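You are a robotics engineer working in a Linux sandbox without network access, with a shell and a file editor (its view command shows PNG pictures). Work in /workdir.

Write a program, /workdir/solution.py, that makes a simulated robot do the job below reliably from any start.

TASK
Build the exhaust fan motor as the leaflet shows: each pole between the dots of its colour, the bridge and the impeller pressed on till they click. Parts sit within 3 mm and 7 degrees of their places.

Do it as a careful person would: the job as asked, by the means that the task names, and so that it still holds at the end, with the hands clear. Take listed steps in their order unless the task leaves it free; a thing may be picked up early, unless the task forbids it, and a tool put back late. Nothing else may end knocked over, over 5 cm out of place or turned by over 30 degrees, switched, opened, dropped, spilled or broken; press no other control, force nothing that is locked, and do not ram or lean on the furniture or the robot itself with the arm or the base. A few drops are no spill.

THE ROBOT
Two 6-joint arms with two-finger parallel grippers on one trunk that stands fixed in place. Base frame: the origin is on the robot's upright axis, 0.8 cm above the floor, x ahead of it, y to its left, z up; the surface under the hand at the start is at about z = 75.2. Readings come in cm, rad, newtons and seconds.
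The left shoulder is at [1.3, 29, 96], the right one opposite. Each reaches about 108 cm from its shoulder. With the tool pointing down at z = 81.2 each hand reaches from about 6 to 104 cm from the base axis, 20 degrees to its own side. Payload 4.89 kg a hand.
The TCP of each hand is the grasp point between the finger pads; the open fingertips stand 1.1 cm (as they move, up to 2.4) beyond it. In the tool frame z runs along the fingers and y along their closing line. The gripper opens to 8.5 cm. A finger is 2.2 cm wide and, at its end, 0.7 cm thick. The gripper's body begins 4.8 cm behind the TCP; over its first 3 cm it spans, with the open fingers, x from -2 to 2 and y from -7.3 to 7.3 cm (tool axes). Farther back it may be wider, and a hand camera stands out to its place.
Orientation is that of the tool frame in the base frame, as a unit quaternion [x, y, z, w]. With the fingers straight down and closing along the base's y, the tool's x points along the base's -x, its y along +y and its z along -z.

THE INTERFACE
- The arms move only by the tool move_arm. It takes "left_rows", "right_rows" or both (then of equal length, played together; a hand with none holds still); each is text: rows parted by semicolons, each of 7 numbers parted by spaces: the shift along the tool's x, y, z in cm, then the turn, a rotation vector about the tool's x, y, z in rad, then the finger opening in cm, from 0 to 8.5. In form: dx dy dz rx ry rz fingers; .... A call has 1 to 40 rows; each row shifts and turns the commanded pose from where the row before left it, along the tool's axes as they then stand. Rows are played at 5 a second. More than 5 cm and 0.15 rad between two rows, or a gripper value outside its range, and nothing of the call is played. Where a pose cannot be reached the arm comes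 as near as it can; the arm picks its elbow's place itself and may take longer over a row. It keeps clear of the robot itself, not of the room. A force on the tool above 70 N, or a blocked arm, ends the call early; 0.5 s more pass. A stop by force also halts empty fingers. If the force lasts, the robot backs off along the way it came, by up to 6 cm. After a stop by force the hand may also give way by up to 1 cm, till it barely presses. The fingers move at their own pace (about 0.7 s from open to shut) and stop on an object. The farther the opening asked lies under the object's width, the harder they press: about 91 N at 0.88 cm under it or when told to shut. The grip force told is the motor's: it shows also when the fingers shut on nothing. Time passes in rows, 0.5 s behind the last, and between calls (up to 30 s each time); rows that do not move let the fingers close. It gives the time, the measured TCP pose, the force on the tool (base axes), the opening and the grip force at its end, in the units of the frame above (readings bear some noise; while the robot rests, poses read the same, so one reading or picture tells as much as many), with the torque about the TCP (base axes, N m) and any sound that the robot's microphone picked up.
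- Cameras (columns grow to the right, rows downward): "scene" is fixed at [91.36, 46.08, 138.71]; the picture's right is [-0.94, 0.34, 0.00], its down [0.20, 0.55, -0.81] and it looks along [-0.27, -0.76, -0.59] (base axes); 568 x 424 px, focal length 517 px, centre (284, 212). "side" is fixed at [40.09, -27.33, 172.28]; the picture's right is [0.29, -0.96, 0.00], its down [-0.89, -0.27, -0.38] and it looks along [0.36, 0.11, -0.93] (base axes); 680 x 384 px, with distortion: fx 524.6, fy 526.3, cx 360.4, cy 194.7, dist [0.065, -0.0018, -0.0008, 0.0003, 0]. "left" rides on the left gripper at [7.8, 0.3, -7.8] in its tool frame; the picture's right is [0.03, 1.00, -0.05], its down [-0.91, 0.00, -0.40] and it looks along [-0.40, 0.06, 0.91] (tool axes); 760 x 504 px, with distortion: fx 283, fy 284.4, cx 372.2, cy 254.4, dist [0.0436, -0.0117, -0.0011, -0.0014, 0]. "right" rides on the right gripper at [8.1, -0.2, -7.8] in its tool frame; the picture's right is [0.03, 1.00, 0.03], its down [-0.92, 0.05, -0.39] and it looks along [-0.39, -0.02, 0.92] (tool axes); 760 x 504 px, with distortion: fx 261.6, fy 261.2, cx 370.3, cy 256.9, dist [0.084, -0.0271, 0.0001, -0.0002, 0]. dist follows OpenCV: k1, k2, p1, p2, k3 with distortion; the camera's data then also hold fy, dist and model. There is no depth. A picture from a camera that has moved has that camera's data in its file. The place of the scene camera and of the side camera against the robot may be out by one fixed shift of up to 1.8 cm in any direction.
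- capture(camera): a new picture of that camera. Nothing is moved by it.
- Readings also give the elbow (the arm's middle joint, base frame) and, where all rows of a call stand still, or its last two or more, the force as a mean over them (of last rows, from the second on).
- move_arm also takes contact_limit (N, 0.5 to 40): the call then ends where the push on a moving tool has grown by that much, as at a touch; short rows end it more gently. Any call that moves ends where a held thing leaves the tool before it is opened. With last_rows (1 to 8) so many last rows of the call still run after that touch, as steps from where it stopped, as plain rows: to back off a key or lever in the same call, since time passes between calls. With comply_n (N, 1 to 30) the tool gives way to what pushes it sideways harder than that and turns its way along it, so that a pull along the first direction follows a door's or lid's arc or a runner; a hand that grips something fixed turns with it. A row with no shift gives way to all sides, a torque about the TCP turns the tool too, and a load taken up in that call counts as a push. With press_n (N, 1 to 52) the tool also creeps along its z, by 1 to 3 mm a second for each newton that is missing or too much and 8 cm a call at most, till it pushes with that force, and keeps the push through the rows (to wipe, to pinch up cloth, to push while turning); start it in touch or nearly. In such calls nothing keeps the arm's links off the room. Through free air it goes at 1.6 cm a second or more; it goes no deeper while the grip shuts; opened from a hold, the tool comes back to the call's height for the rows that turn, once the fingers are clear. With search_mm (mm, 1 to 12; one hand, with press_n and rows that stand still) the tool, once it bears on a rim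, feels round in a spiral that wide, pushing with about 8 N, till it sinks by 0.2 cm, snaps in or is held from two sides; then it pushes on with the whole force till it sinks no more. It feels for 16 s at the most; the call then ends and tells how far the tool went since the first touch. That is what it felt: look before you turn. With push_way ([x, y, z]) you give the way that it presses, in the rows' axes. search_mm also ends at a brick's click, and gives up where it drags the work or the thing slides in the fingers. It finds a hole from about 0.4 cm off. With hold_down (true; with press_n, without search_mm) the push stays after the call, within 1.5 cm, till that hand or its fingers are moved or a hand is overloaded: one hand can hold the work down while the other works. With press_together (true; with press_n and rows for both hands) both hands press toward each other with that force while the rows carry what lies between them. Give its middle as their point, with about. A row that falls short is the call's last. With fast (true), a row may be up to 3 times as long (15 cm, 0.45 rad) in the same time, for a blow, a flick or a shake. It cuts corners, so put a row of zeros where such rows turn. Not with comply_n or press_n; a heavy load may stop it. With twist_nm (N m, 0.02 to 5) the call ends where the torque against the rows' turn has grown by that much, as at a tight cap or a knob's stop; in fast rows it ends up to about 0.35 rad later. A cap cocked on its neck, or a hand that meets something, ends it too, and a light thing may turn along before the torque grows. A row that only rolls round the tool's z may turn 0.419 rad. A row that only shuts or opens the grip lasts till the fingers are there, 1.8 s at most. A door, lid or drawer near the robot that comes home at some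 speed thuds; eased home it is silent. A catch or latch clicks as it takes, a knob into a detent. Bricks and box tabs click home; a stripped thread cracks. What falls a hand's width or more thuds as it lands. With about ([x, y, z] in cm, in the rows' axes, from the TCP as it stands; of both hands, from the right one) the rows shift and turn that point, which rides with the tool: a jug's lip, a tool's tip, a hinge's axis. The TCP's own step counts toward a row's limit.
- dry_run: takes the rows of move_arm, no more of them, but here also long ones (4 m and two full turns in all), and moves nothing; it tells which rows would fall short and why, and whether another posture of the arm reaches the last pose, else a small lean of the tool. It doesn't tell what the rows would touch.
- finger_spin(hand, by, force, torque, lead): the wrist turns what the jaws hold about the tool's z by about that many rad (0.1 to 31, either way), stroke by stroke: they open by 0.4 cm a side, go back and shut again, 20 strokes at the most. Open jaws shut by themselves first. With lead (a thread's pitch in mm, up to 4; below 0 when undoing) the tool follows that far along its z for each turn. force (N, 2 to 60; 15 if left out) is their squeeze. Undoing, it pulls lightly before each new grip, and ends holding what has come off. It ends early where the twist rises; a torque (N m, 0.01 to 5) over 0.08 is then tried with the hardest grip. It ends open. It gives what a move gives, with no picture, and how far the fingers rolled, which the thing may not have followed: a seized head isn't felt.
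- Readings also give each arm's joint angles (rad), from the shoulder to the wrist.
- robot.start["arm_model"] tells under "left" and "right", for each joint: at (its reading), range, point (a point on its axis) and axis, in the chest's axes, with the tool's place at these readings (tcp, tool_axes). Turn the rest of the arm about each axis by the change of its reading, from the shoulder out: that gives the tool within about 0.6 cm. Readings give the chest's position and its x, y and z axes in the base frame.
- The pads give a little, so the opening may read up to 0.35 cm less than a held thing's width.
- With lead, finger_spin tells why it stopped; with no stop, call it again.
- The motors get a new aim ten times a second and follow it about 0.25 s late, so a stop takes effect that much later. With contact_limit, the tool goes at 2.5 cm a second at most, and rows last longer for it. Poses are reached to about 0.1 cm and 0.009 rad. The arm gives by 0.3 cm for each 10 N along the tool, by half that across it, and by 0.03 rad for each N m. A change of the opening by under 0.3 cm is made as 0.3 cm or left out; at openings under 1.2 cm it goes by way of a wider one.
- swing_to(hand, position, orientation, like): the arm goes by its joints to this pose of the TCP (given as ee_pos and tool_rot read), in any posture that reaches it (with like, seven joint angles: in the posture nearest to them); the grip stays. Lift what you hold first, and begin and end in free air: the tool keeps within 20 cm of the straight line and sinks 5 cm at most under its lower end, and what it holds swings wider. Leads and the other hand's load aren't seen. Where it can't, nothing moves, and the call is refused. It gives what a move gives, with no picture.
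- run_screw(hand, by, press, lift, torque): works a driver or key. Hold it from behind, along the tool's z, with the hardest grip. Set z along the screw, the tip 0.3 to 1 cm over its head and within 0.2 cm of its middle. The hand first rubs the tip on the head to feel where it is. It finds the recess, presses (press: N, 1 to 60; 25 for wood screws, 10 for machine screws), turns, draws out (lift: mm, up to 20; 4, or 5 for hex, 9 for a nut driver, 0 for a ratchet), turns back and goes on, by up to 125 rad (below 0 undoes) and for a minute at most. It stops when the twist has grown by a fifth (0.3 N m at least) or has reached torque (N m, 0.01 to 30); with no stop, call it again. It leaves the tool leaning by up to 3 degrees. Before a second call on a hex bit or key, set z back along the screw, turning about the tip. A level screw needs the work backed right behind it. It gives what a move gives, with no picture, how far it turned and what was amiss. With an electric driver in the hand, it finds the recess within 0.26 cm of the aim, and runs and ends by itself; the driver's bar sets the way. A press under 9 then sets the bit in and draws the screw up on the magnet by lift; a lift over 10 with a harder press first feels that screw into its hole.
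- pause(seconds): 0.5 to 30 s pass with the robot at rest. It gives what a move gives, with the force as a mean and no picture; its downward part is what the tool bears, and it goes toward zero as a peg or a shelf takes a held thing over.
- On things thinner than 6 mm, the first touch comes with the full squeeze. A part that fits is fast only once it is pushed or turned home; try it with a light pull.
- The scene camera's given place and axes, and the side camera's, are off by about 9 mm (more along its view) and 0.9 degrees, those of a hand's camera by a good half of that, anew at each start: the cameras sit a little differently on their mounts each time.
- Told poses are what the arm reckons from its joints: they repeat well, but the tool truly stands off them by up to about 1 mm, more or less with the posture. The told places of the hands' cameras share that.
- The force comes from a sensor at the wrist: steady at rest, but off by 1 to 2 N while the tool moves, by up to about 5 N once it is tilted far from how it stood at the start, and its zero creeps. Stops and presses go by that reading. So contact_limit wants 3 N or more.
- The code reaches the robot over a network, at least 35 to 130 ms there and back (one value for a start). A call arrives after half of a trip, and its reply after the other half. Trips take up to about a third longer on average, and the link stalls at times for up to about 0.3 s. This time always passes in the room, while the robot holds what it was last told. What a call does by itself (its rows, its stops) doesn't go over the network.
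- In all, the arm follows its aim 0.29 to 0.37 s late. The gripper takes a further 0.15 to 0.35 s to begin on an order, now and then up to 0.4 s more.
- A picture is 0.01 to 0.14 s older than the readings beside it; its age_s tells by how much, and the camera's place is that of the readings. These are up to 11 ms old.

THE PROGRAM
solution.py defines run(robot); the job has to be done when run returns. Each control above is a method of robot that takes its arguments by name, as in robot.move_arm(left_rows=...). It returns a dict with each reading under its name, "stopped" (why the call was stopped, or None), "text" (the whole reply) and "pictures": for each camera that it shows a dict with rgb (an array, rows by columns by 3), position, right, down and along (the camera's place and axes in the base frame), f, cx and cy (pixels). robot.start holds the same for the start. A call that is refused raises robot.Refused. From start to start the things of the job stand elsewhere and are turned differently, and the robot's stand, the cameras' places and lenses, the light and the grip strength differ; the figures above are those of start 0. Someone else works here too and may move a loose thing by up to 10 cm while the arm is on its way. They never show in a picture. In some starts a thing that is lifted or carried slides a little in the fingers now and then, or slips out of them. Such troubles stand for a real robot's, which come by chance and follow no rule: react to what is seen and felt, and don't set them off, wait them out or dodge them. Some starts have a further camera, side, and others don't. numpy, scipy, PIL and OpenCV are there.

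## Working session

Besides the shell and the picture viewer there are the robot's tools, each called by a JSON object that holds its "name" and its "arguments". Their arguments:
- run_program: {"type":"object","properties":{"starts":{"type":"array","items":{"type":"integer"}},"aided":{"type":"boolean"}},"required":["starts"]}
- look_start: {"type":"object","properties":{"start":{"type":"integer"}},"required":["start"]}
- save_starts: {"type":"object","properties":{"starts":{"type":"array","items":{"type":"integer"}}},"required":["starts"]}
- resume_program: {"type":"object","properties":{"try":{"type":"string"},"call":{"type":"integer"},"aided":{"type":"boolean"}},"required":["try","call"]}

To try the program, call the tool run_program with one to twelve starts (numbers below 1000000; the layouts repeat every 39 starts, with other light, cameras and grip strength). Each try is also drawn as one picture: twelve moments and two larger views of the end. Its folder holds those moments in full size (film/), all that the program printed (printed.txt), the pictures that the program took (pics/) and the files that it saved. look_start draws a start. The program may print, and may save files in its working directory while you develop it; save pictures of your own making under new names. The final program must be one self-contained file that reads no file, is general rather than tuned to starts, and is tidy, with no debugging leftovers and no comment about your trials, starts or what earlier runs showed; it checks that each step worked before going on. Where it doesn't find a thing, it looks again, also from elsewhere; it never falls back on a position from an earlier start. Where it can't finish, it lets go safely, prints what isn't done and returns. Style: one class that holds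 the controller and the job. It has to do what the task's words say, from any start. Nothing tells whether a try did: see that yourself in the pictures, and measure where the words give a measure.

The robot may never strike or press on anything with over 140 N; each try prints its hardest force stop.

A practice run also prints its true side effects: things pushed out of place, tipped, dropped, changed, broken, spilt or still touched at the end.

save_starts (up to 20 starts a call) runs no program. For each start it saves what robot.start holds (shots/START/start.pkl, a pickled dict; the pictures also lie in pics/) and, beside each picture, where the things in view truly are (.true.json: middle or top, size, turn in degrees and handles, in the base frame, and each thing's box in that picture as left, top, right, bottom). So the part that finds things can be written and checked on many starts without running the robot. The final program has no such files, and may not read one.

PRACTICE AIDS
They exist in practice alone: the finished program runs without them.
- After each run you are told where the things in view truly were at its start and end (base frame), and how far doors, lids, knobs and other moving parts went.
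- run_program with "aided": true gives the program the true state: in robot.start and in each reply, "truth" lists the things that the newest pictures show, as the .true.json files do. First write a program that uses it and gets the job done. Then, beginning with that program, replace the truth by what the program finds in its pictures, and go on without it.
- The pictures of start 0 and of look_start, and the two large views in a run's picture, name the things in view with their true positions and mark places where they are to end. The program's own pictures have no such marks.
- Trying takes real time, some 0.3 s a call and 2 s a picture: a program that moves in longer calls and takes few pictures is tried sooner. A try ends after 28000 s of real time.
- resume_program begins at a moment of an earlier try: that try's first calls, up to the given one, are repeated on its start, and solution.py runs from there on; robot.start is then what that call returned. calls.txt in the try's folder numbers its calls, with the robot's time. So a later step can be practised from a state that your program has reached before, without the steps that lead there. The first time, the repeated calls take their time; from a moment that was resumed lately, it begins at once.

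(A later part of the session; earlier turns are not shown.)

```bash
cd /workdir; sed 's/np.float64([-0-9.e]*)//g; s/; the commanded pose is now the measured one//; s/stopped in //; s/ (right hand)//' runs/005_start4/printed.txt | head -n -20 | cut -c1-260
```

```text
mount [ 0.212  0.094 -0.382 -0.002 -0.002  0.002] frame [ 69.962 -35.336  76.793   0.     -0.      0.107] 0.9970827639254028 ['blue', 'red', 'blue', 'red']
===== blue pole 14
fit [ 0.078 -0.049 -0.014 -0.     0.     0.008] 0.70009077
plan 0.29189014434814453
grip 1.0609268318388265 [1. 0. 0.] 2.994748975065725 [-0.    -0.     5.577  0.     0.    -1.571] 0
refit [-0.047  0.02  -0.001 -0.     0.    -0.004] 0.69456285
  #21 {'contact_limit': 5.0} at [74.42, -13.23, 82.42] F [0.0, 0.3, 0.2] M [-0.03, -0.01, 0.01] g 3.05 0.1 []
closed 1.85 25.0 1.794748975065725 [-0.1, 0.2, 0.1]
gripped [-0.002  0.013 -0.002 -0.004  0.003 -0.02 ] 0.6458054
hold [ 0.054 -0.124  5.531  0.005 -0.001 -1.548]
carried 1.85 25.1 [-0.1, 0.4, -0.6]
inhand [ 0.002 -0.073 -0.078 -0.018  0.002  0.006] 0.7769813
inhand [-0.003 -0.018 -0.001 -0.004  0.002  0.003] 0.7190809
frame [ 0.017  0.057 -0.072  0.    -0.    -0.   ] 0.8220285
hover [-0.003 -0.093  2.639 -0.004  0.003 -0.003]
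  #29 {'contact_limit': 5.0} at [72.53, -32.44, 83.54] F [-0.1, -0.1, 0.7] M [0.01, -0.03, -0.01] g 1.85 24.3 ["row 20: CONTACT"]
down [ 0.066 -0.101  0.089 -0.004  0.003 -0.003]
seated [ 0.053 -0.115  0.053 -0.01   0.002  0.008] 0.8241814
===== blue pole 32
fit [-0.045  0.03  -0.014  0.    -0.    -0.005] 0.70973957
plan 0.24515151977539062
grip 1.0899180085324451 [1. 0. 0.] 2.994748975065725 [ 0.     0.001  5.577 -0.     0.     1.571] 2
refit [ 0.057 -0.018 -0.002  0.    -0.    -0.001] 0.6716027
  #39 {'contact_limit': 5.0} at [60.38, -15.28, 82.45] F [0.0, 0.0, 0.3] M [-0.01, 0.0, 0.01] g 2.95 0.1 []
closed 1.85 24.7 1.794748975065725 [0.0, -0.1, 0.5]
gripped [ 0.008  0.017 -0.001  0.002  0.003 -0.01 ] 0.57612896
hold [-0.03  -0.047  5.679 -0.001  0.005  1.582]
carried 1.85 25.1 [0.0, 0.5, -0.8]
inhand [-0.002  0.088 -0.035  0.027  0.002 -0.001] 0.66391265
inhand [-0.     0.035  0.     0.003  0.001 -0.001] 0.6405471
frame [-0.101 -0.098 -0.076 -0.     0.     0.   ] 0.83301485
hover [0.013 0.03  2.557 0.    0.007 0.001]
  #47 {'contact_limit': 5.0} at [67.55, -38.28, 83.7] F [0.1, 0.2, 0.7] M [-0.03, -0.02, 0.0] g 1.85 24.9 ["row 20: CONTACT"]
down [-0.022  0.05   0.107  0.003  0.006  0.001]
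seated [ 0.021  0.011  0.034  0.013 -0.001  0.005] 0.8668663
===== red pole 50
fit [-0.077  0.011 -0.008  0.    -0.    -0.007] 0.71213186
plan 0.30777716636657715
grip 1.1479987255784299 [1. 0. 0.] 2.994748975065725 [-0.     0.     5.577 -0.     0.     1.571] 3
refit [ 0.068  0.01  -0.     0.    -0.    -0.001] 0.5625728
  #57 {'contact_limit': 5.0} at [62.03, -22.72, 82.41] F [0.1, 0.2, 0.3] M [-0.01, 0.0, 0.0] g 2.95 0.1 []
closed 1.85 24.9 1.794748975065725 [0.3, 0.4, 0.2]
gripped [-0.028  0.014  0.002  0.002 -0.013 -0.007] 0.60811985
hold [ 0.005 -0.016  5.636  0.008  0.019  1.576]
carried 1.85 24.3 [-0.1, -0.1, -0.7]
inhand [ 0.011  0.111 -0.11   0.052 -0.004 -0.007] 0.7018591
inhand [ 0.011  0.007 -0.     0.003 -0.004 -0.005] 0.60871255
frame [ 0.101 -0.099 -0.078 -0.    -0.     0.   ] 0.85653913
hover [-0.059  0.018  2.561  0.001  0.001 -0.002]
  #65 {'contact_limit': 5.0} at [72.9, -37.69, 83.65] F [0.0, 0.1, 0.6] M [-0.01, -0.04, 0.0] g 1.85 24.7 ["row 20: CONTACT"]
down [-0.088  0.021  0.101  0.001  0.001 -0.005]
seated [-0.051  0.036  0.076  0.014 -0.011  0.006] 0.7934492
===== red pole 68
fit [ 0.057  0.035 -0.013 -0.     0.001  0.005] 0.7556804
plan 0.2555363178253174
grip 1.089375532307107 [1. 0. 0.] 2.994748975065725 [ 0.    -0.001  5.577  0.     0.    -1.571] 1
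refit [-0.066  0.044 -0.002 -0.     0.    -0.002] 0.6196871
  #75 {'contact_limit': 5.0} at [73.34, -19.64, 82.34] F [0.0, -0.1, 0.0] M [0.02, -0.01, 0.01] g 2.95 0.0 []
closed 1.85 24.8 1.794748975065725 [-0.1, -0.1, -0.1]
gripped [-0.03   0.013 -0.002 -0.004  0.005 -0.006] 0.6491101
hold [ 0.018  0.14   5.574  0.016  0.001 -1.555]
carried 1.85 24.7 [0.1, 0.1, -0.9]
inhand [ 0.007 -0.132 -0.084 -0.031 -0.003 -0.004] 0.6759708
inhand [-0.001 -0.032 -0.    -0.003 -0.002 -0.005] 0.6441052
frame [-0.067  0.018 -0.066  0.     0.     0.   ] 0.87278503
hover [ 0.124  0.045  2.591 -0.    -0.005  0.   ]
  #83 {'contact_limit': 5.0} at [66.87, -33.11, 83.59] F [0.6, 0.0, 0.1] M [-0.01, -0.11, -0.01] g 1.85 24.8 ["row 20: CONTACT"]
down [ 0.057  0.041  0.09   0.004 -0.005  0.006]
seated [ 0.032  0.065  0.081 -0.003  0.01   0.006] 0.7372376
===== separator 86
fit [ 0.085 -0.1   -0.013  0.    -0.     0.01 ] 0.69935167
plan 0.10387873649597168
grip 1.047431825728417 [0. 1. 0.] 1.598833105570161 [0.    0.    6.239 0.    0.    3.142] 1
refit [ 0.074  0.01  -0.002 -0.001  0.     0.001] 0.69984233
  #93 {'contact_limit': 5.0} at [79.66, -11.5, 82.99] F [0.0, 0.2, -0.1] M [-0.03, -0.01, 0.02] g 1.56 0.2 []
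closed 0.41 38.2 0.39883310557016116 [0.0, 0.0, -0.3]
gripped [-0.018  0.018  0.    -0.019  0.005 -0.008] 0.7756991
hold [ 0.073 -0.102  6.222  0.008  0.032 -3.134]
carried 0.41 38.0 [-0.1, -0.2, 0.1]
inhand [ 0.307  0.068  0.012  0.012 -0.052  0.001] 0.88176423
inhand [ 0.021  0.065  0.001  0.012 -0.003  0.001] 0.7465447
frame [-0.053  0.161 -0.051 -0.     0.     0.   ] 0.6805553
hover [-0.043  0.063  1.45  -0.002 -0.003 -0.003]
  #101 {'contact_limit': 5.0} at [69.41, -30.44, 84.21] F [0.1, 0.0, -0.1] M [0.01, -0.02, 0.01] g 0.41 38.2 ["row 12: CONTACT"]
down [ 0.027  0.056  0.05  -0.002 -0.003 -0.003]
seated [ 0.047  0.09   0.084  0.001 -0.011 -0.01 ] 0.96938777
===== separator 104
fit [ 0.061 -0.059 -0.015  0.     0.     0.02 ] 0.5593889
plan 0.4423692226409912
grip 2.1917397338039364 [0. 1. 0.] 0.9988331055701611 [-0.    -0.     6.739  0.     0.    -3.142] 0
refit [ 0.018  0.022 -0.    -0.    -0.     0.002] 0.7173717
  #111 {'contact_limit': 5.0} at [80.14, -15.02, 83.46] F [-0.2, 0.1, -0.3] M [-0.02, -0.04, 0.01] g 0.96 0.0 []
closed 0.41 38.0 0.39883310557016116 [0.4, 0.1, -0.6]
gripped [ 0.051  0.018 -0.001 -0.012  0.003 -0.003] 0.8172764
hold [ 0.015 -0.089  6.687  0.002  0.018 -3.138]
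carried 0.41 37.4 [-0.2, 0.4, -0.6]
inhand [ 0.028  0.018  0.066  0.002  0.006 -0.005] 0.85055447
inhand [ 0.003  0.016  0.     0.001  0.002 -0.002] 0.84211445
frame [ 0.093 -0.033 -0.088 -0.    -0.     0.001] 0.7757866
hover [ 0.008  0.03   1.482  0.002  0.004 -0.001]
  #119 {'contact_limit': 5.0} at [74.67, -34.75, 84.67] F [0.0, -0.1, 0.5] M [0.02, -0.04, 0.01] g 0.41 38.0 ["row 12: CONTACT"]
down [ 0.005  0.001  0.082  0.002  0.004 -0.001]
seated [-0.003 -0.122  0.091 -0.024  0.004  0.008] 0.57387644
===== separator 122
fit [-0.067  0.051  0.006  0.001  0.002 -0.049] 0.2407145
===== separator 126
fit [ 0.082 -0.05  -0.016  0.    -0.     0.01 ] 0.6807409
plan 0.10115599632263184
grip 1.1895092518049504 [0. 1. 0.] 1.598833105570161 [0.    0.    6.239 0.    0.    3.142] 3
refit [-0.004  0.037  0.    -0.001 -0.     0.001] 0.7496811
  #133 {'contact_limit': 5.0} at [80.95, -22.41, 83.04] F [0.1, -0.1, -0.3] M [0.0, 0.0, 0.02] g 1.63 0.0 []
closed 0.41 37.9 0.39883310557016116 [-0.3, 0.0, -0.2]
gripped [ 0.037  0.015 -0.001 -0.015  0.004  0.   ] 0.7775672
hold [ 0.017 -0.095  6.241  0.013  0.018 -3.136]
carried 0.41 38.5 [0.0, 0.2, -0.2]
inhand [ 0.031  0.032  0.061  0.005  0.005 -0.002] 0.9042635
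inhand [ 0.005  0.031  0.001  0.005  0.001 -0.001] 0.90422237
frame [-0.019 -0.089 -0.086 -0.     0.     0.001] 0.8191949
hover [ 0.033  0.1    1.447  0.009 -0.001  0.002]
  #141 {'contact_limit': 5.0} at [70.56, -40.04, 84.22] F [0.0, -0.1, -0.3] M [0.02, -0.03, 0.02] g 0.41 38.4 ["row 12: CONTACT"]
down [ 0.037  0.039  0.077  0.009 -0.001  0.002]
seated [ 0.037  0.086  0.104  0.045 -0.003 -0.   ] 0.9289312
===== rotor 144
fit [-0.086  0.012 -0.004  0.    -0.     0.   ] 0.5174738
plan 0.14057135581970215
grip 0.9473561467947527 [-0.866  0.5    0.   ] 2.197082763925403 [ 0.     0.001  7.734 -0.     0.     1.047] 0
refit [ 0.053 -0.041 -0.001  0.     0.     0.   ] 0.5708265
  #151 {'contact_limit': 5.0} at [56.25, -42.58, 83.55] F [-0.1, 0.1, -0.5] M [-0.02, -0.03, 0.02] g 2.16 0.0 []
closed 1.01 41.5 0.9970827639254028 [0.3, 0.1, -0.3]
gripped [-0.002 -0.04  -0.003  0.007  0.003  0.   ] 0.5860117
hold [ 0.037  0.083  7.669 -0.005  0.003  1.052]
carried 1.01 41.5 [-0.2, -0.1, -3.3]
inhand [ 0.042  0.016 -0.136 -0.005  0.002  0.   ] 0.7466753
inhand [ 0.031 -0.023 -0.001 -0.002 -0.002  0.   ] 0.68971926
frame [-0.017 -0.045 -0.043 -0.    -0.     0.001] 0.85986954
hover [-0.025 -0.03   2.301  0.007 -0.002  0.   ]
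  #159 {'contact_limit': 5.0} at [69.99, -35.35, 85.03] F [0.0, 0.1, -3.7] M [-0.01, -0.02, 0.02] g 1.01 41.8 ["row 18: CONTACT"]
down [ 0.003  0.     0.011  0.005 -0.004  0.   ]
seated [ 0.044  0.057 -0.033 -0.002  0.001  0.   ] 0.68015796
===== bridge 162
fit [-0.002  0.077 -0.015  0.    -0.     0.002] 0.79308397
plan 0.07268524169921875
grip 1.1956293502619972 [1. 0. 0.] 3.792415186206047 [ 0.     0.     2.199 -0.    -0.    -1.571] 0
refit [-0.042  0.03  -0.007 -0.     0.    -0.001] 0.61195093
  #169 {'contact_limit': 5.0} at [83.9, -35.8, 79.76] F [-0.4, 0.1, -0.3] M [-0.01, -0.06, -0.01] g 3.79 0.1 []
closed 2.64 38.7 2.5924151862060474 [-0.3, -0.3, -0.4]
gripped [-0.119 -0.012 -0.008 -0.02   0.002 -0.004] 0.550072
hold [ 0.055 -0.016  2.218  0.014  0.019 -1.567]
carried 2.64 38.9 [-0.6, 0.2, -1.9]
inhand [ 0.001  0.004 -0.194  0.002 -0.002  0.   ] 0.73687
inhand [-0.014  0.012 -0.006 -0.004  0.002 -0.001] 0.5142538
frame [-0.033  0.013 -0.016  0.     0.     0.   ] 0.9402557
hover [-0.045  0.036  4.088 -0.002  0.006  0.002]
  #177 {'contact_limit': 5.0} at [69.94, -35.28, 85.95] F [0.1, -0.9, -0.9] M [-0.07, -0.09, 0.0] g 2.64 38.7 ["row 29: CONTACT"]
down [-0.052  0.068  0.368 -0.007  0.002  0.002]
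  #178 {'press_n': 15, 'push_way': [, , ]} at [69.96, -35.27, 85.77] F [-0.5, -1.3, 14.1] M [-0.32, 0.0, 0.01] g 2.64 38.5 []
pressed [-0.025  0.063  0.187 -0.013 -0.001  0.002]
  #179 {'press_n': 30, 'push_way': [, , ]} at [69.96, -35.3, 85.71] F [-4.3, -1.9, 27.7] M [-0.2, 0.13, 0.01] g 2.64 38.5 ['heard: snap']
pressed [-0.025  0.036  0.127 -0.011 -0.002  0.002]
  #180 {'press_n': 50, 'push_way': [, , ]} at [70.0, -35.3, 85.12] F [-8.6, -1.9, 42.9] M [-0.01, 0.12, 0.04] g 2.64 38.8 []
pressed [ 0.022  0.044 -0.463 -0.006 -0.005  0.002]
seated [-0.001  0.016 -0.08  -0.003 -0.003  0.003] 0.8195165
===== impeller 183
fit [ 0.039 -0.048 -0.029 -0.    -0.     0.005] 0.71097076
plan 0.3034088611602783
grip 2.3437227890473484 [1. 0. 0.] 4.59008139734637 [ 0.    -0.548  3.703  0.219 -0.219  1.56 ] 0
refit [ 0.034 -0.148 -0.014  0.     0.     0.004] 0.41938302
```

View /workdir/runs/005_start4/film.png

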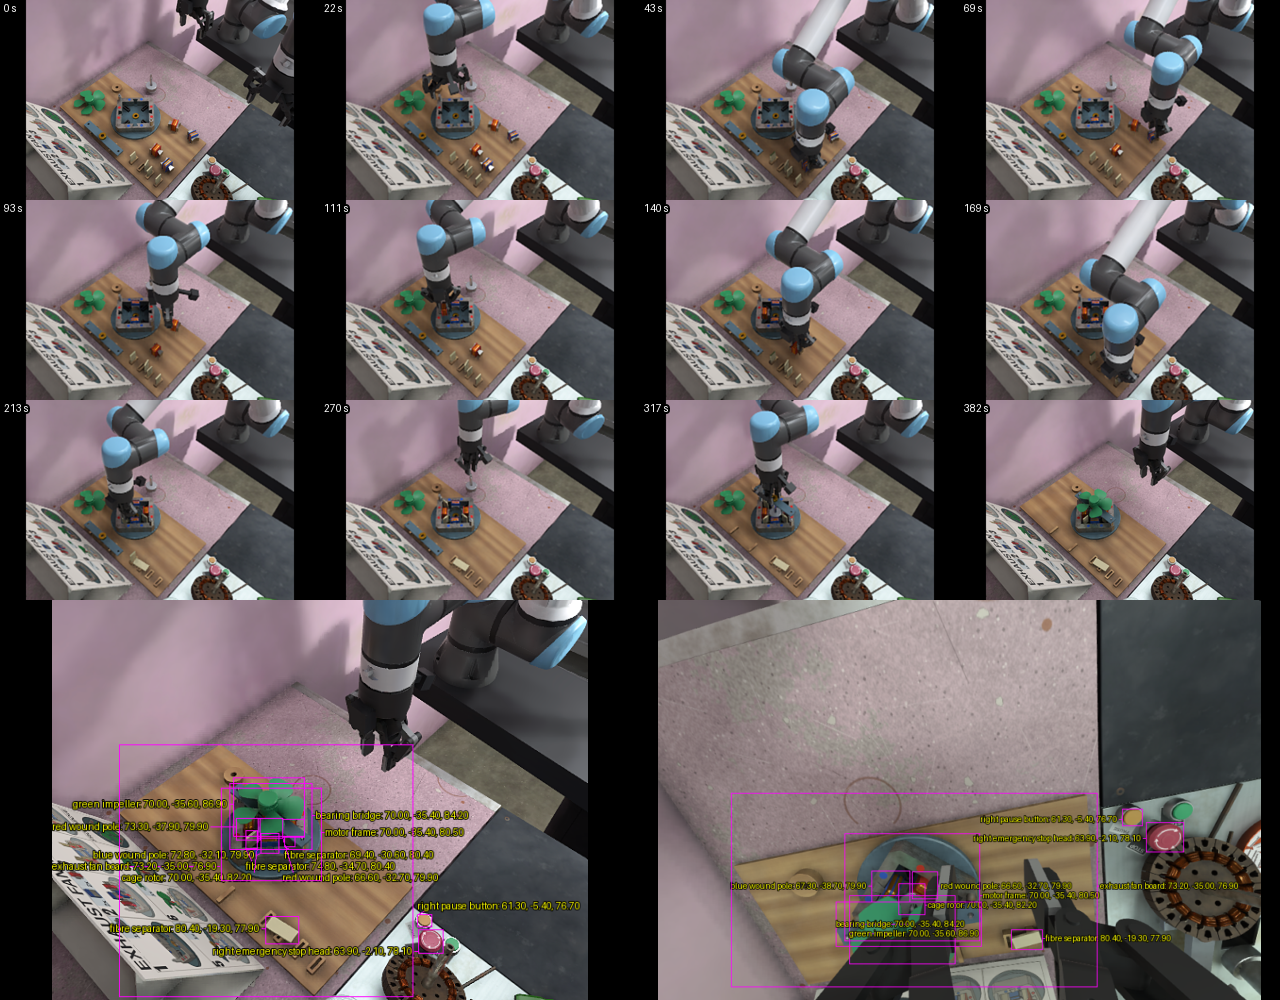

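```bash
cd /workdir && ls && wc -l src/* z_exp.py && cat src/a_geom.py src/b_parts.py
```

```text
__pycache__
dev
mk.sh
pics
runs
shots
solution.py
src
start0
summ.py
  205 src/a_geom.py
  153 src/b_parts.py
  160 src/c_vision.py
  294 src/d_job.py
   72 src/z_exp.py
  884 totalwc: z_exp.py: No such file or directory
```

```bash
cd /workdir && cat src/c_vision.py src/d_job.py
```

```text
# ----------------------------------------------------------------- vision

def make_view(picture):
    told = shift(picture['position'])
    left, _, right = np.linalg.svd(np.c_[picture['right'], picture['down'], picture['along']])
    told[:3, :3] = left @ right
    return Record(image=np.asarray(picture['rgb'], np.float32), told=told, pose=told, screens=[], maps={},
                  focal=np.array([picture['f'], picture.get('fy', picture['f'])]),
                  centre=np.array([picture['cx'], picture['cy']]), lens=np.array(picture.get('dist', np.zeros(5)), float))


def project(view, points, pose=None):
    """Pixels of points; those out of the lens's range land far outside the picture."""
    pose = view.pose if pose is None else pose
    local = (points - pose[:3, 3]) @ pose[:3, :3]
    depth = np.maximum(local[..., 2], 1e-3)
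    x, y = local[..., 0] / depth, local[..., 1] / depth
    k1, k2, p1, p2, k3 = view.lens
    r = x * x + y * y
    gain = np.where(r < 2.4, 1 + r * (k1 + r * (k2 + r * k3)), 9.)
    bent = np.stack([x * gain + 2 * p1 * x * y + p2 * (r + 2 * x * x), y * gain + p1 * (r + 2 * y * y) + 2 * p2 * x * y], -1)
    return np.clip(bent * view.focal + view.centre, -9999, 9999)


def cast(view, pixels, z):
    """Where the rays through these pixels meet the level z."""
    flat = (np.reshape(pixels, (-1, 1, 2)) - view.centre) / view.focal
    flat = cv2.undistortPoints(flat, np.eye(3), view.lens).reshape(-1, 2)
    rays = level(flat, 1.) @ view.pose[:3, :3].T
    return view.pose[:3, 3] + rays * ((z - view.pose[2, 3]) / np.minimum(rays[:, 2:], -1e-3))


def inside(view, pixels, border=4):
    height, width = view.image.shape[:2]
    return ((pixels > border) & (pixels < [width - border - 1, height - border - 1])).all(-1)


def sample(image, pixels):
    flat = pixels.reshape(-1, 2).astype(np.float32)
    padded = np.pad(flat, ((0, 1024 - len(flat) % 1024), (0, 0))).reshape(-1, 1024, 2)
    values = cv2.remap(image, padded, None, cv2.INTER_LINEAR)
    return values.reshape(-1, *image.shape[2:])[:len(flat)].reshape(*pixels.shape[:-1], *image.shape[2:])


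def in_sight(view, points, others=()):
    """Which points lie in the picture, behind neither the hand nor one of the other bodies."""
    seen = inside(view, project(view, points))
    for body, pose in list(others) + [(body, view.told @ pose) for body, pose in view.screens]:
        back = inverse(pose)
        seen[seen] = ~hidden(body, moved(back, points[seen]), moved(back, view.pose[:3, 3]), -.05)
    return seen


def seen_edges(view, body, pose, others=()):
    """Visible edge points in the body's axes, with their pixels and their normals in the picture."""
    edges = outline(body, moved(inverse(pose), view.pose[:3, 3]))
    points = moved(pose, edges[:, :3])
    end_on = np.abs((unit(points - view.pose[:3, 3]) * (edges[:, 3:] @ pose[:3, :3].T)).sum(1)) > .97
    edges = edges[in_sight(view, points, others) & ~end_on]
    pixels = project(view, moved(pose, edges[:, :3]))
    along = unit(project(view, moved(pose, edges[:, :3] + .01 * edges[:, 3:])) - pixels)
    return edges[:, :3], pixels, along[:, ::-1] * [1, -1]


def match_edges(view, body, pose, reach, others=()):
    """Pairs each visible edge point with the likeliest step of colour within reach (pixels) of it."""
    points, pixels, normals = seen_edges(view, body, pose, others)
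    steps = np.arange(-reach - 1.5, reach + 1.6, .5)
    spots = pixels[:, None] + steps[:, None] * normals[:, None]
    along = (normals[:, ::-1] * [1, -1])[:, None]
    profile = np.mean([sample(view.image, spots + side * along) for side in (-1.5, -.5, .5, 1.5)], 0)
    slope = norm(profile[:, 3:] + profile[:, 2:-1] - profile[:, 1:-2] - profile[:, :-3]) / 2
    slope /= np.sqrt(profile.mean((1, 2)) / 100 + .2)[:, None]
    before, here, after = slope[:, :-2], slope[:, 1:-1], slope[:, 2:]
    offset = steps[2:-3] + .25 + .25 * (after - before) / np.maximum(2 * here - before - after, 1e-6)
    peak = (here >= before) & (here > after) & (here > 3.5)
    merit = np.where(peak, np.sqrt(here) * np.exp(-np.minimum(np.abs(offset) / reach, 3) ** 2), 0)
    rows, best = np.arange(len(points)), merit.argmax(1)
    found = merit[rows, best] > 0
    offset, strength = offset[rows, best][found], here[rows, best][found]
    return Record(points=points[found], normals=normals[found], pixels=pixels[found] + offset[:, None] * normals[found],
                  weight=np.minimum(strength / 14, 1.), offset=offset, total=len(points))


def misfit(view, match, pose, camera=None):
    return ((project(view, moved(pose, match.points), camera) - match.pixels) * match.normals).sum(1)


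def solve(errors, start, weight, spread, soft):
    """Robust least squares of errors(x), with x held near 0 to within spread."""
    x = start.copy()
    first = errors(x)
    slopes = np.array([errors(x + step) - first for step in 1e-4 * np.eye(len(x))]).T / 1e-4
    for _ in range(4):
        left = first + slopes @ (x - start)
        weighted = slopes.T * weight / (1 + (left / soft) ** 2) ** 2
        x -= np.linalg.solve(weighted @ slopes + np.diag(spread ** -2.), weighted @ left + x / spread ** 2)
    return x


def fit(views, body, pose, spread, reaches=(4, 3, 2, 1.5), others=(), basis=None):
    """Refines a pose on the body's edges. spread says how far it may be out along and about the basis's axes.

    Gives the pose and the share of the visible edge points that then lie on an edge of the pictures.
    """
    pivot = np.eye(4) if basis is None else basis.copy()
    if basis is None:
        pivot[:3, 3] = moved(pose, body.corners.mean(0))
    rest = inverse(pivot) @ pose
    x, share = np.zeros(6), 0.
    for reach in reaches:
        matches = [match_edges(view, body, pivot @ nudge(x) @ rest, reach, others) for view in views]
        weight = np.concatenate([match.weight for match in matches])
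        if len(weight) < 12:
            return pose, 0.

        def errors(six):
            return np.concatenate([misfit(view, match, pivot @ nudge(six) @ rest) for view, match in zip(views, matches)])

        x = solve(errors, x, weight * 25 * len(views) / len(weight), np.array(spread, float), .7 * reach)
        share = (np.sqrt(weight) * (np.abs(errors(x)) < .7)).sum() / sum(match.total for match in matches)
    return pivot @ nudge(x) @ rest, share


def dot_blobs(view):
    """The middles of the compact red and blue patches of a picture, each with 0 for red or 1 for blue."""
    red, green, blue = np.log(cv2.GaussianBlur(view.image, (0, 0), .8) + 12).transpose(2, 0, 1)
    found = []
    for colour, mask in enumerate(((red - green > .42) & (green - blue < .45 * (red - green)),
                                   (blue - green > .25) & (blue - red > .4))):
        _, _, boxes, middles = cv2.connectedComponentsWithStats(mask.astype(np.uint8))
        found += [[*middle, colour] for (_, _, width, height, area), middle in zip(boxes[1:], middles[1:])
                  if 8 < area < 900 and area > .55 * width * height and max(width, height) < 2.2 * min(width, height)]
    return np.reshape(found, (-1, 3))


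def find_dots(view, z):
    """The frame's ring of dots, taken to lie at the level z: its pose, its seeming scale and the dots' pixels."""
    blobs = dot_blobs(view)
    if len(blobs) < 5:
        return None
    places = cast(view, blobs[:, :2], z) @ [1, 1j, 0]
    model = DOTS @ [1, 1j, 0]
    best = None
    for first, second, other in grid(range(len(blobs)), range(len(blobs)), [3, 4, 5]):
        factor = (places[second] - places[first]) / (model[other] - model[0])
        if not .8 < abs(factor) < 1.2:
            continue
        middle = places[first] - factor * model[0]
        factor /= 1j ** round(np.angle(factor) / (PI / 2))
        distances = np.abs((middle + factor * model)[:, None] - places)
        near = np.flatnonzero(distances.min(1) < .45)
        merit = (1 - distances.min(1)[near]).sum()
        if len(near) >= 6 and (best is None or merit > best.merit):
            mates = blobs[distances.argmin(1)[near]]
            best = Record(merit=merit, scale=abs(factor), which=near, pixels=mates[:, :2], colours=mates[:, 2],
                          pose=shift(middle.real, middle.imag, z - RIM * abs(factor)) @ turn(Z * np.angle(factor)))
    return best


# ---------------------------------------------------------------- the job

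class Trouble(Exception):
    """A step did not work."""


class MotorBuilder:
    def __init__(self, robot):
        self.robot = robot
        self.state = robot.start
        self.aim = self.tool()
        self.opening = 8.5
        self.sounds = ''
        joints = np.array(robot.start['arm_model']['right']['point']) + robot.start['chest position']
        self.shoulder = joints[0]
        self.brackets = []
        self.mount = np.eye(4)
        self.hands = {}
        self.station = self.frame = self.load = None
        self.parts = []

    # ---- the arm

    def tool(self):
        pose = shift(self.state['right_ee_pos'])
        pose[:3, :3] = Rotation.from_quat(self.state['right_tool_rot']).as_matrix()
        return pose

    def hand(self, opening=None):
        opening = round(self.opening if opening is None else opening, 1)
        if opening not in self.hands:
            self.hands[opening] = hand_shape(opening)
        return self.hands[opening]

    def posture(self, tool):
        """The forearm's far end for a tool pose, and the wrist's roll."""
        wrist = moved(tool, -24.2 * Z)
        out = wrist - self.shoulder
        heading = np.arctan2(out[1], out[0]) - np.arcsin(13.4 / max(norm(out[:2]), 14))
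        side = np.array([-np.sin(heading), np.cos(heading), 0])
        ahead = unit(np.cross(tool[:3, 2], side))
        return wrist - 10 * ahead - 13.4 * side, np.arctan2(ahead @ tool[:3, 1], -ahead @ tool[:3, 0])

    def reachable(self, tool, spare=0.):
        """Whether the arm gets there with its forearm off the wall."""
        end, roll = self.posture(tool)
        off_wall = self.station is None or moved(inverse(self.station), end)[1] > WALL + 6.5 + spare
        return off_wall and 22 < norm(end - self.shoulder) < 81.2 - spare and abs(roll) < 2.9 - .2 * spare

    def path(self, start, end, step=4.):
        """Poses from start to end on a straight line, the wrist rolling the way that its joint allows."""
        first, last = self.posture(start)[1], self.posture(end)[1]
        sweep = abs(last - first) + 1.5 * norm(end[:3, 2] - start[:3, 2]) + norm(end[:2, 3] - start[:2, 3]) / 60
        count = int(max(norm(end[:3, 3] - start[:3, 3]) / step, sweep / .13)) + 1
        poses = []
        for share in np.arange(1, count + 1) / count:
            blend = start + share * (end - start)
            pose = axes(Y, blend[:3, 2], blend[:3, 3])
            poses.append(pose @ turn(Z * (first + share * (last - first) - self.posture(pose)[1])))
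        return poses

    def play(self, poses, **options):
        """Moves through the poses; gives why the arm stopped early, or None."""
        for begin in range(0, len(poses), 40):
            rows, before = [], self.aim
            for pose in poses[begin:begin + 40]:
                step = inverse(before) @ pose
                rows.append(' '.join(f'{value:.5f}' for value in (*step[:3, 3], *rotvec(step), self.opening)))
                before = pose
            try:
                self.state = self.robot.move_arm(right_rows=';'.join(rows), **options)
            except self.robot.Refused as refusal:
                raise Trouble(f'the arm refused a move: {refusal}')
            self.sounds += self.state['text']
            gave_way = self.state['stopped'] or 'press_n' in options or 'comply_n' in options
            self.aim = self.tool() if gave_way else before
            if self.state['stopped']:
                return self.state['stopped']
        return None

    def move(self, *goals, step=4.):
        poses = [self.aim]
        for goal in goals:
            poses += self.path(poses[-1], goal, step)
        stopped = self.play(poses[1:] + poses[-1:])
        if stopped:
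            raise Trouble(stopped)

    def feel(self, goal, step, limit=5.):
        """Moves toward the goal till something is touched; tells whether it was."""
        return bool(self.play(self.path(self.aim, goal, step), contact_limit=limit))

    def fingers(self, opening, steps=1):
        for each in np.linspace(self.opening, np.clip(opening, 0, 8.5), steps + 1)[1:]:
            self.opening = float(each)
            self.play([self.aim] * 2)

    def lowest(self, tool):
        """The height of the lowest point of the hand and its load."""
        corners = self.hand().corners
        if self.load:
            corners = np.r_[corners, moved(self.load.hold, self.load.kind.body.corners)]
        return moved(tool, corners)[:, 2].min()

    def travel(self, goal):
        """Goes up, across over all that stands on the way, and down to the goal."""
        cloud = self.cloud()
        across = [self.aim] + self.path(self.aim, goal)
        height = self.station[2, 3] + 6.5
        for pose in across:
            height = max(height, cloud[norm(cloud[:, :2] - pose[:2, 3]) < 11, 2].max(initial=0) + 1.2)
        rise = max(height - self.lowest(pose) + pose[2, 3] for pose in across)
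        start, end = (shift(Z * max(rise - pose[2, 3], 0)) @ pose for pose in (self.aim, goal))
        for pull in (0, 3, 6, 10):
            middle = self.path(start, end, 2.)
            middle = shift(self.station[:3, :3] @ [-pull, pull, 0]) @ middle[len(middle) // 2]
            if all(self.reachable(pose, -.4) for pose in self.path(start, middle) + self.path(middle, end)[:-1]):
                break
        self.move(start, middle, end, goal)

    # ---- what stands where

    def bodies(self, but=None):
        return [(self.frame_body, self.frame)] + [(part.kind.body, part.pose) for part in self.parts
                                                  if part is not but and part is not self.load]

    def cloud(self, but=None):
        bodies = self.bodies(but) + [(self.holders, self.station)]
        return np.vstack([moved(pose, np.r_[body.skin, body.edges[:, :3]]) for body, pose in bodies])

    def clearance(self, tool, opening, cloud):
        hand = self.hand(opening)
        return gap(hand, moved(inverse(tool), cloud), 1.), gap(self.room, moved(inverse(self.station) @ tool, hand.corners))

    # ---- the camera

    def snap(self):
        view = make_view(self.robot.capture(camera='right')['pictures']['right'])
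        self.brackets.append(inverse(self.tool()) @ view.told)
        mean = np.median(self.brackets, 0)
        bracket = axes(mean[:3, 1], mean[:3, 2], mean[:3, 3])
        view.pose, view.tool = view.told @ self.mount, view.told @ inverse(bracket)
        fingers = Record(solids=self.hand(self.state['right_grip_width']).solids[4:])
        view.screens = [(fingers, inverse(bracket))]
        return view

    def viewpoint(self, target, distance, heading, tilt, lean=0.):
        """The tool pose that looks at the target; the camera stands on the side opposite to the heading."""
        tool = turn(-lean * X) @ turn(Z * heading) @ turn(Y * tilt) @ DOWN
        bracket = self.brackets[0]
        return shift(target - moved(tool @ bracket, distance * Z)) @ tool

    def look(self, target, distance, heading=0., tilt=0.):
        """A picture of the target, from as near the asked side as the wall and the things allow."""
        cloud = self.cloud()
        for extra, back, lean in sorted(grid([0, 3, 6, 10], [0, .2, .4], [0, .15, .3, .45, .6, .75]).tolist(),
                                        key=lambda change: np.dot(change, [.1, 1.2, 1])):
            tool = self.viewpoint(target, distance + extra, heading, tilt, lean)
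            tool = shift(target) @ turn(-back * Y) @ shift(-target) @ tool
            if self.reachable(tool, 1.) and self.lowest(tool) > self.station[2, 3] + 6:
                things, room = self.clearance(tool, self.opening, cloud)
                if things >= 1 and room > 2:
                    self.travel(tool)
                    return self.snap()
        raise Trouble('there is no free place to look from')

    def find_frame(self):
        """Finds the frame's dots from afar, and stands the camera over them."""
        self.snap()
        for x, y in ((60, -27), (68, -27), (54, -22), (72, -20)):
            self.move(shift(x, y, 104) @ turn(-.1 * Y) @ DOWN)
            dots = find_dots(self.snap(), 80.7)
            if dots:
                return dots
        raise Trouble('the motor frame was not found')

    def calibrate(self):
        """Measures the frame, the kit's scale and how the camera truly sits, from views all round the frame."""
        dots = self.find_frame()
        self.station = guess = dots.pose
        views, sightings = [], []
        for distance, heading, tilt in ((21, 0, -.35), (21, 1.9, 0), (20, 0, .4), (21, -1.9, 0), (23, -.8, -.2)):
            self.move(self.viewpoint(moved(guess, RIM * Z), distance, heading, tilt))
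            views.append(self.snap())
            found = find_dots(views[-1], 80.7)
            if found:
                sightings.append((views[-1], found))
        if len(sightings) < 3:
            raise Trouble('the dots on the frame were not made out')

        def placed(x):
            return guess @ nudge(x[6:12]) @ np.diag([1 + x[12]] * 3 + [1])

        def dot_errors(x):
            errors = [project(view, moved(placed(x), DOTS[found.which]), view.told @ nudge(x)) - found.pixels
                      for view, found in sightings]
            return np.r_[np.concatenate(errors).ravel(), .3 * x / spread]

        spread = np.array([.5, .5, .5, .02, .02, .02, 5, 5, 5, .002, .002, .2, .1])
        x = least_squares(dot_errors, np.zeros(13), loss='soft_l1', f_scale=.5).x
        body = shape(frame_pieces())
        for reach in (2.5, 1.5, 1.5):
            for view in views:
                view.pose = view.told @ nudge(x)
            sized = shape(frame_pieces(), 1 + x[12])
            matches = [match_edges(view, sized, guess @ nudge(x[6:12]), reach) for view in views]
            for match in matches:
                match.points /= 1 + x[12]
            x = solve(lambda y: np.concatenate([misfit(view, match, placed(y), view.told @ nudge(y))
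                                                for view, match in zip(views, matches)]),
                      x, .05 * np.concatenate([match.weight for match in matches]), spread, .7 * reach)
        self.mount, self.frame, self.scale = nudge(x), guess @ nudge(x[6:12]), 1 + x[12]
        self.station = axes(self.frame[:3, 1], Z, self.frame[:3, 3])
        self.frame_body, self.holders = shape(frame_pieces(), self.scale), shape(holder_pieces(), self.scale)
        self.room, self.kinds = room_shape(self.scale), make_kinds(self.scale)
        votes = np.zeros(4)
        for view, found in sightings:
            np.add.at(votes, found.which // 2, found.colours - .5)
        self.slot_colours = ['blue' if vote > 0 else 'red' for vote in votes]
        for view in views:
            view.pose = view.told @ self.mount
        return views

    # ---- choosing a grip

    def holds(self, part):
        """Tool poses that could grip the part as it lies, the handiest first."""
        found = []
        offsets = grid([0, -.4, .4, -.8, .8], [0.], [0, -.25, .25, -.5, .5])
        for way in part.kind.grips:
            across = part.pose[:3, :3] @ way.axis
            if abs(across[2]) > .65:
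                continue
            inward = unit(across * across[2] - Z)
            for sign, lean in grid([1, -1], np.radians([0, 8, -8, 16, -16, 22, -22, 28, -28, 36, -36, 45, -45, 54, -54])):
                facing = axes(sign * across, inward) @ turn(Y * lean)
                for spot in moved(part.pose, way.spots):
                    face = (moved(part.pose, way.face) - spot) @ facing[:3, :3] - offsets[:, None]
                    covered = (np.abs(face[..., 0]) < 1.05) & (face[..., 2] < -.05) & (face[..., 2] > -3.6)
                    for offset, points, under in zip(offsets, face, covered):
                        extent = norm(points[under][:, ::2].std(0)) if under.sum() > 3 else 0
                        if extent > .14:
                            cost = way.cost + 2 * abs(lean) + .5 / extent + .6 * norm(offset) + 2 * abs(across[2])
                            tool = shift(spot) @ facing @ shift(offset - fingertip(way.width) * Z)
                            found.append(Record(cost=cost, tool=tool, way=way, out=-inward))
        return sorted(found, key=lambda hold: hold.cost)

    def choose_grip(self, part, goals):
        """The best grip that both takes the part and sets it at one of the goals; None if there is none."""
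        cloud, body = self.cloud(part), part.kind.body
        own = moved(part.pose, np.r_[body.skin, body.edges[:, :3]])
        near_start = cloud[norm(cloud - part.pose[:3, 3]) < 16]
        near_goal = cloud[norm(cloud - goals[0].pose[:3, 3]) < 22]

        def crowding(tool, opening, points, out, heights):
            things, room = np.min([self.clearance(shift(out * height) @ tool, opening, points) for height in heights], 0)
            return np.inf if min(things, room) < .04 else 12 * max(.45 - things, 0) ** 2 / .45

        def free(tool, out):
            return self.reachable(tool, .6) and self.reachable(shift(6 * out) @ tool)

        best = Record(cost=np.inf)
        for hold in self.holds(part):
            if hold.cost > best.cost - .3:
                break
            if not free(hold.tool, hold.out) or gap(self.hand(hold.way.width + .3), moved(inverse(hold.tool), own), 1.) < .06:
                continue
            ends = [(goal, goal.pose @ inverse(part.pose) @ hold.tool) for goal in goals]
            ends = [(goal.cost + .15 * abs(self.posture(end)[1]) + 2 * (1 + end[2, 2]), goal, end) for goal, end in ends
                    if end[2, 2] < -.55 and free(end, Z)]
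            if not ends:
                continue
            cost, opening = min((crowding(hold.tool, hold.way.width + play, near_start, hold.out, (0, 1.5)) + price,
                                 hold.way.width + play) for play, price in ((1.2, 0), (.6, .3)))
            cost += hold.cost + .15 * abs(self.posture(hold.tool)[1])
            for price, goal, end in sorted(ends, key=lambda entry: entry[0]):
                if cost + price < best.cost:
                    total = cost + price + crowding(end, hold.way.width + .5, near_goal, Z, (0,))
                    if total < best.cost:
                        best = Record(cost=total, tool=hold.tool, way=hold.way, out=hold.out, opening=opening, goal=goal)
        return best if best.cost < np.inf else None

    def open_seats(self, kind):
        """The numbers of the seats that still wait for a part of this kind."""
        taken = [part.seat for part in self.parts if part.kind is kind]
        return [seat for seat in range(len(kind.seats)) if seat not in taken
                and ('pole' not in kind.name or self.slot_colours[seat] in kind.name)]

    def seat_goals(self, kind):
        count = 12 if kind.round_seat else kind.folds
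        return [Record(seat=seat, local=local, pose=self.frame @ local, cost=0.) for seat in self.open_seats(kind)
                for local in (kind.seats[seat] @ turn(Z * k * 2 * PI / count) for k in range(count))]
```

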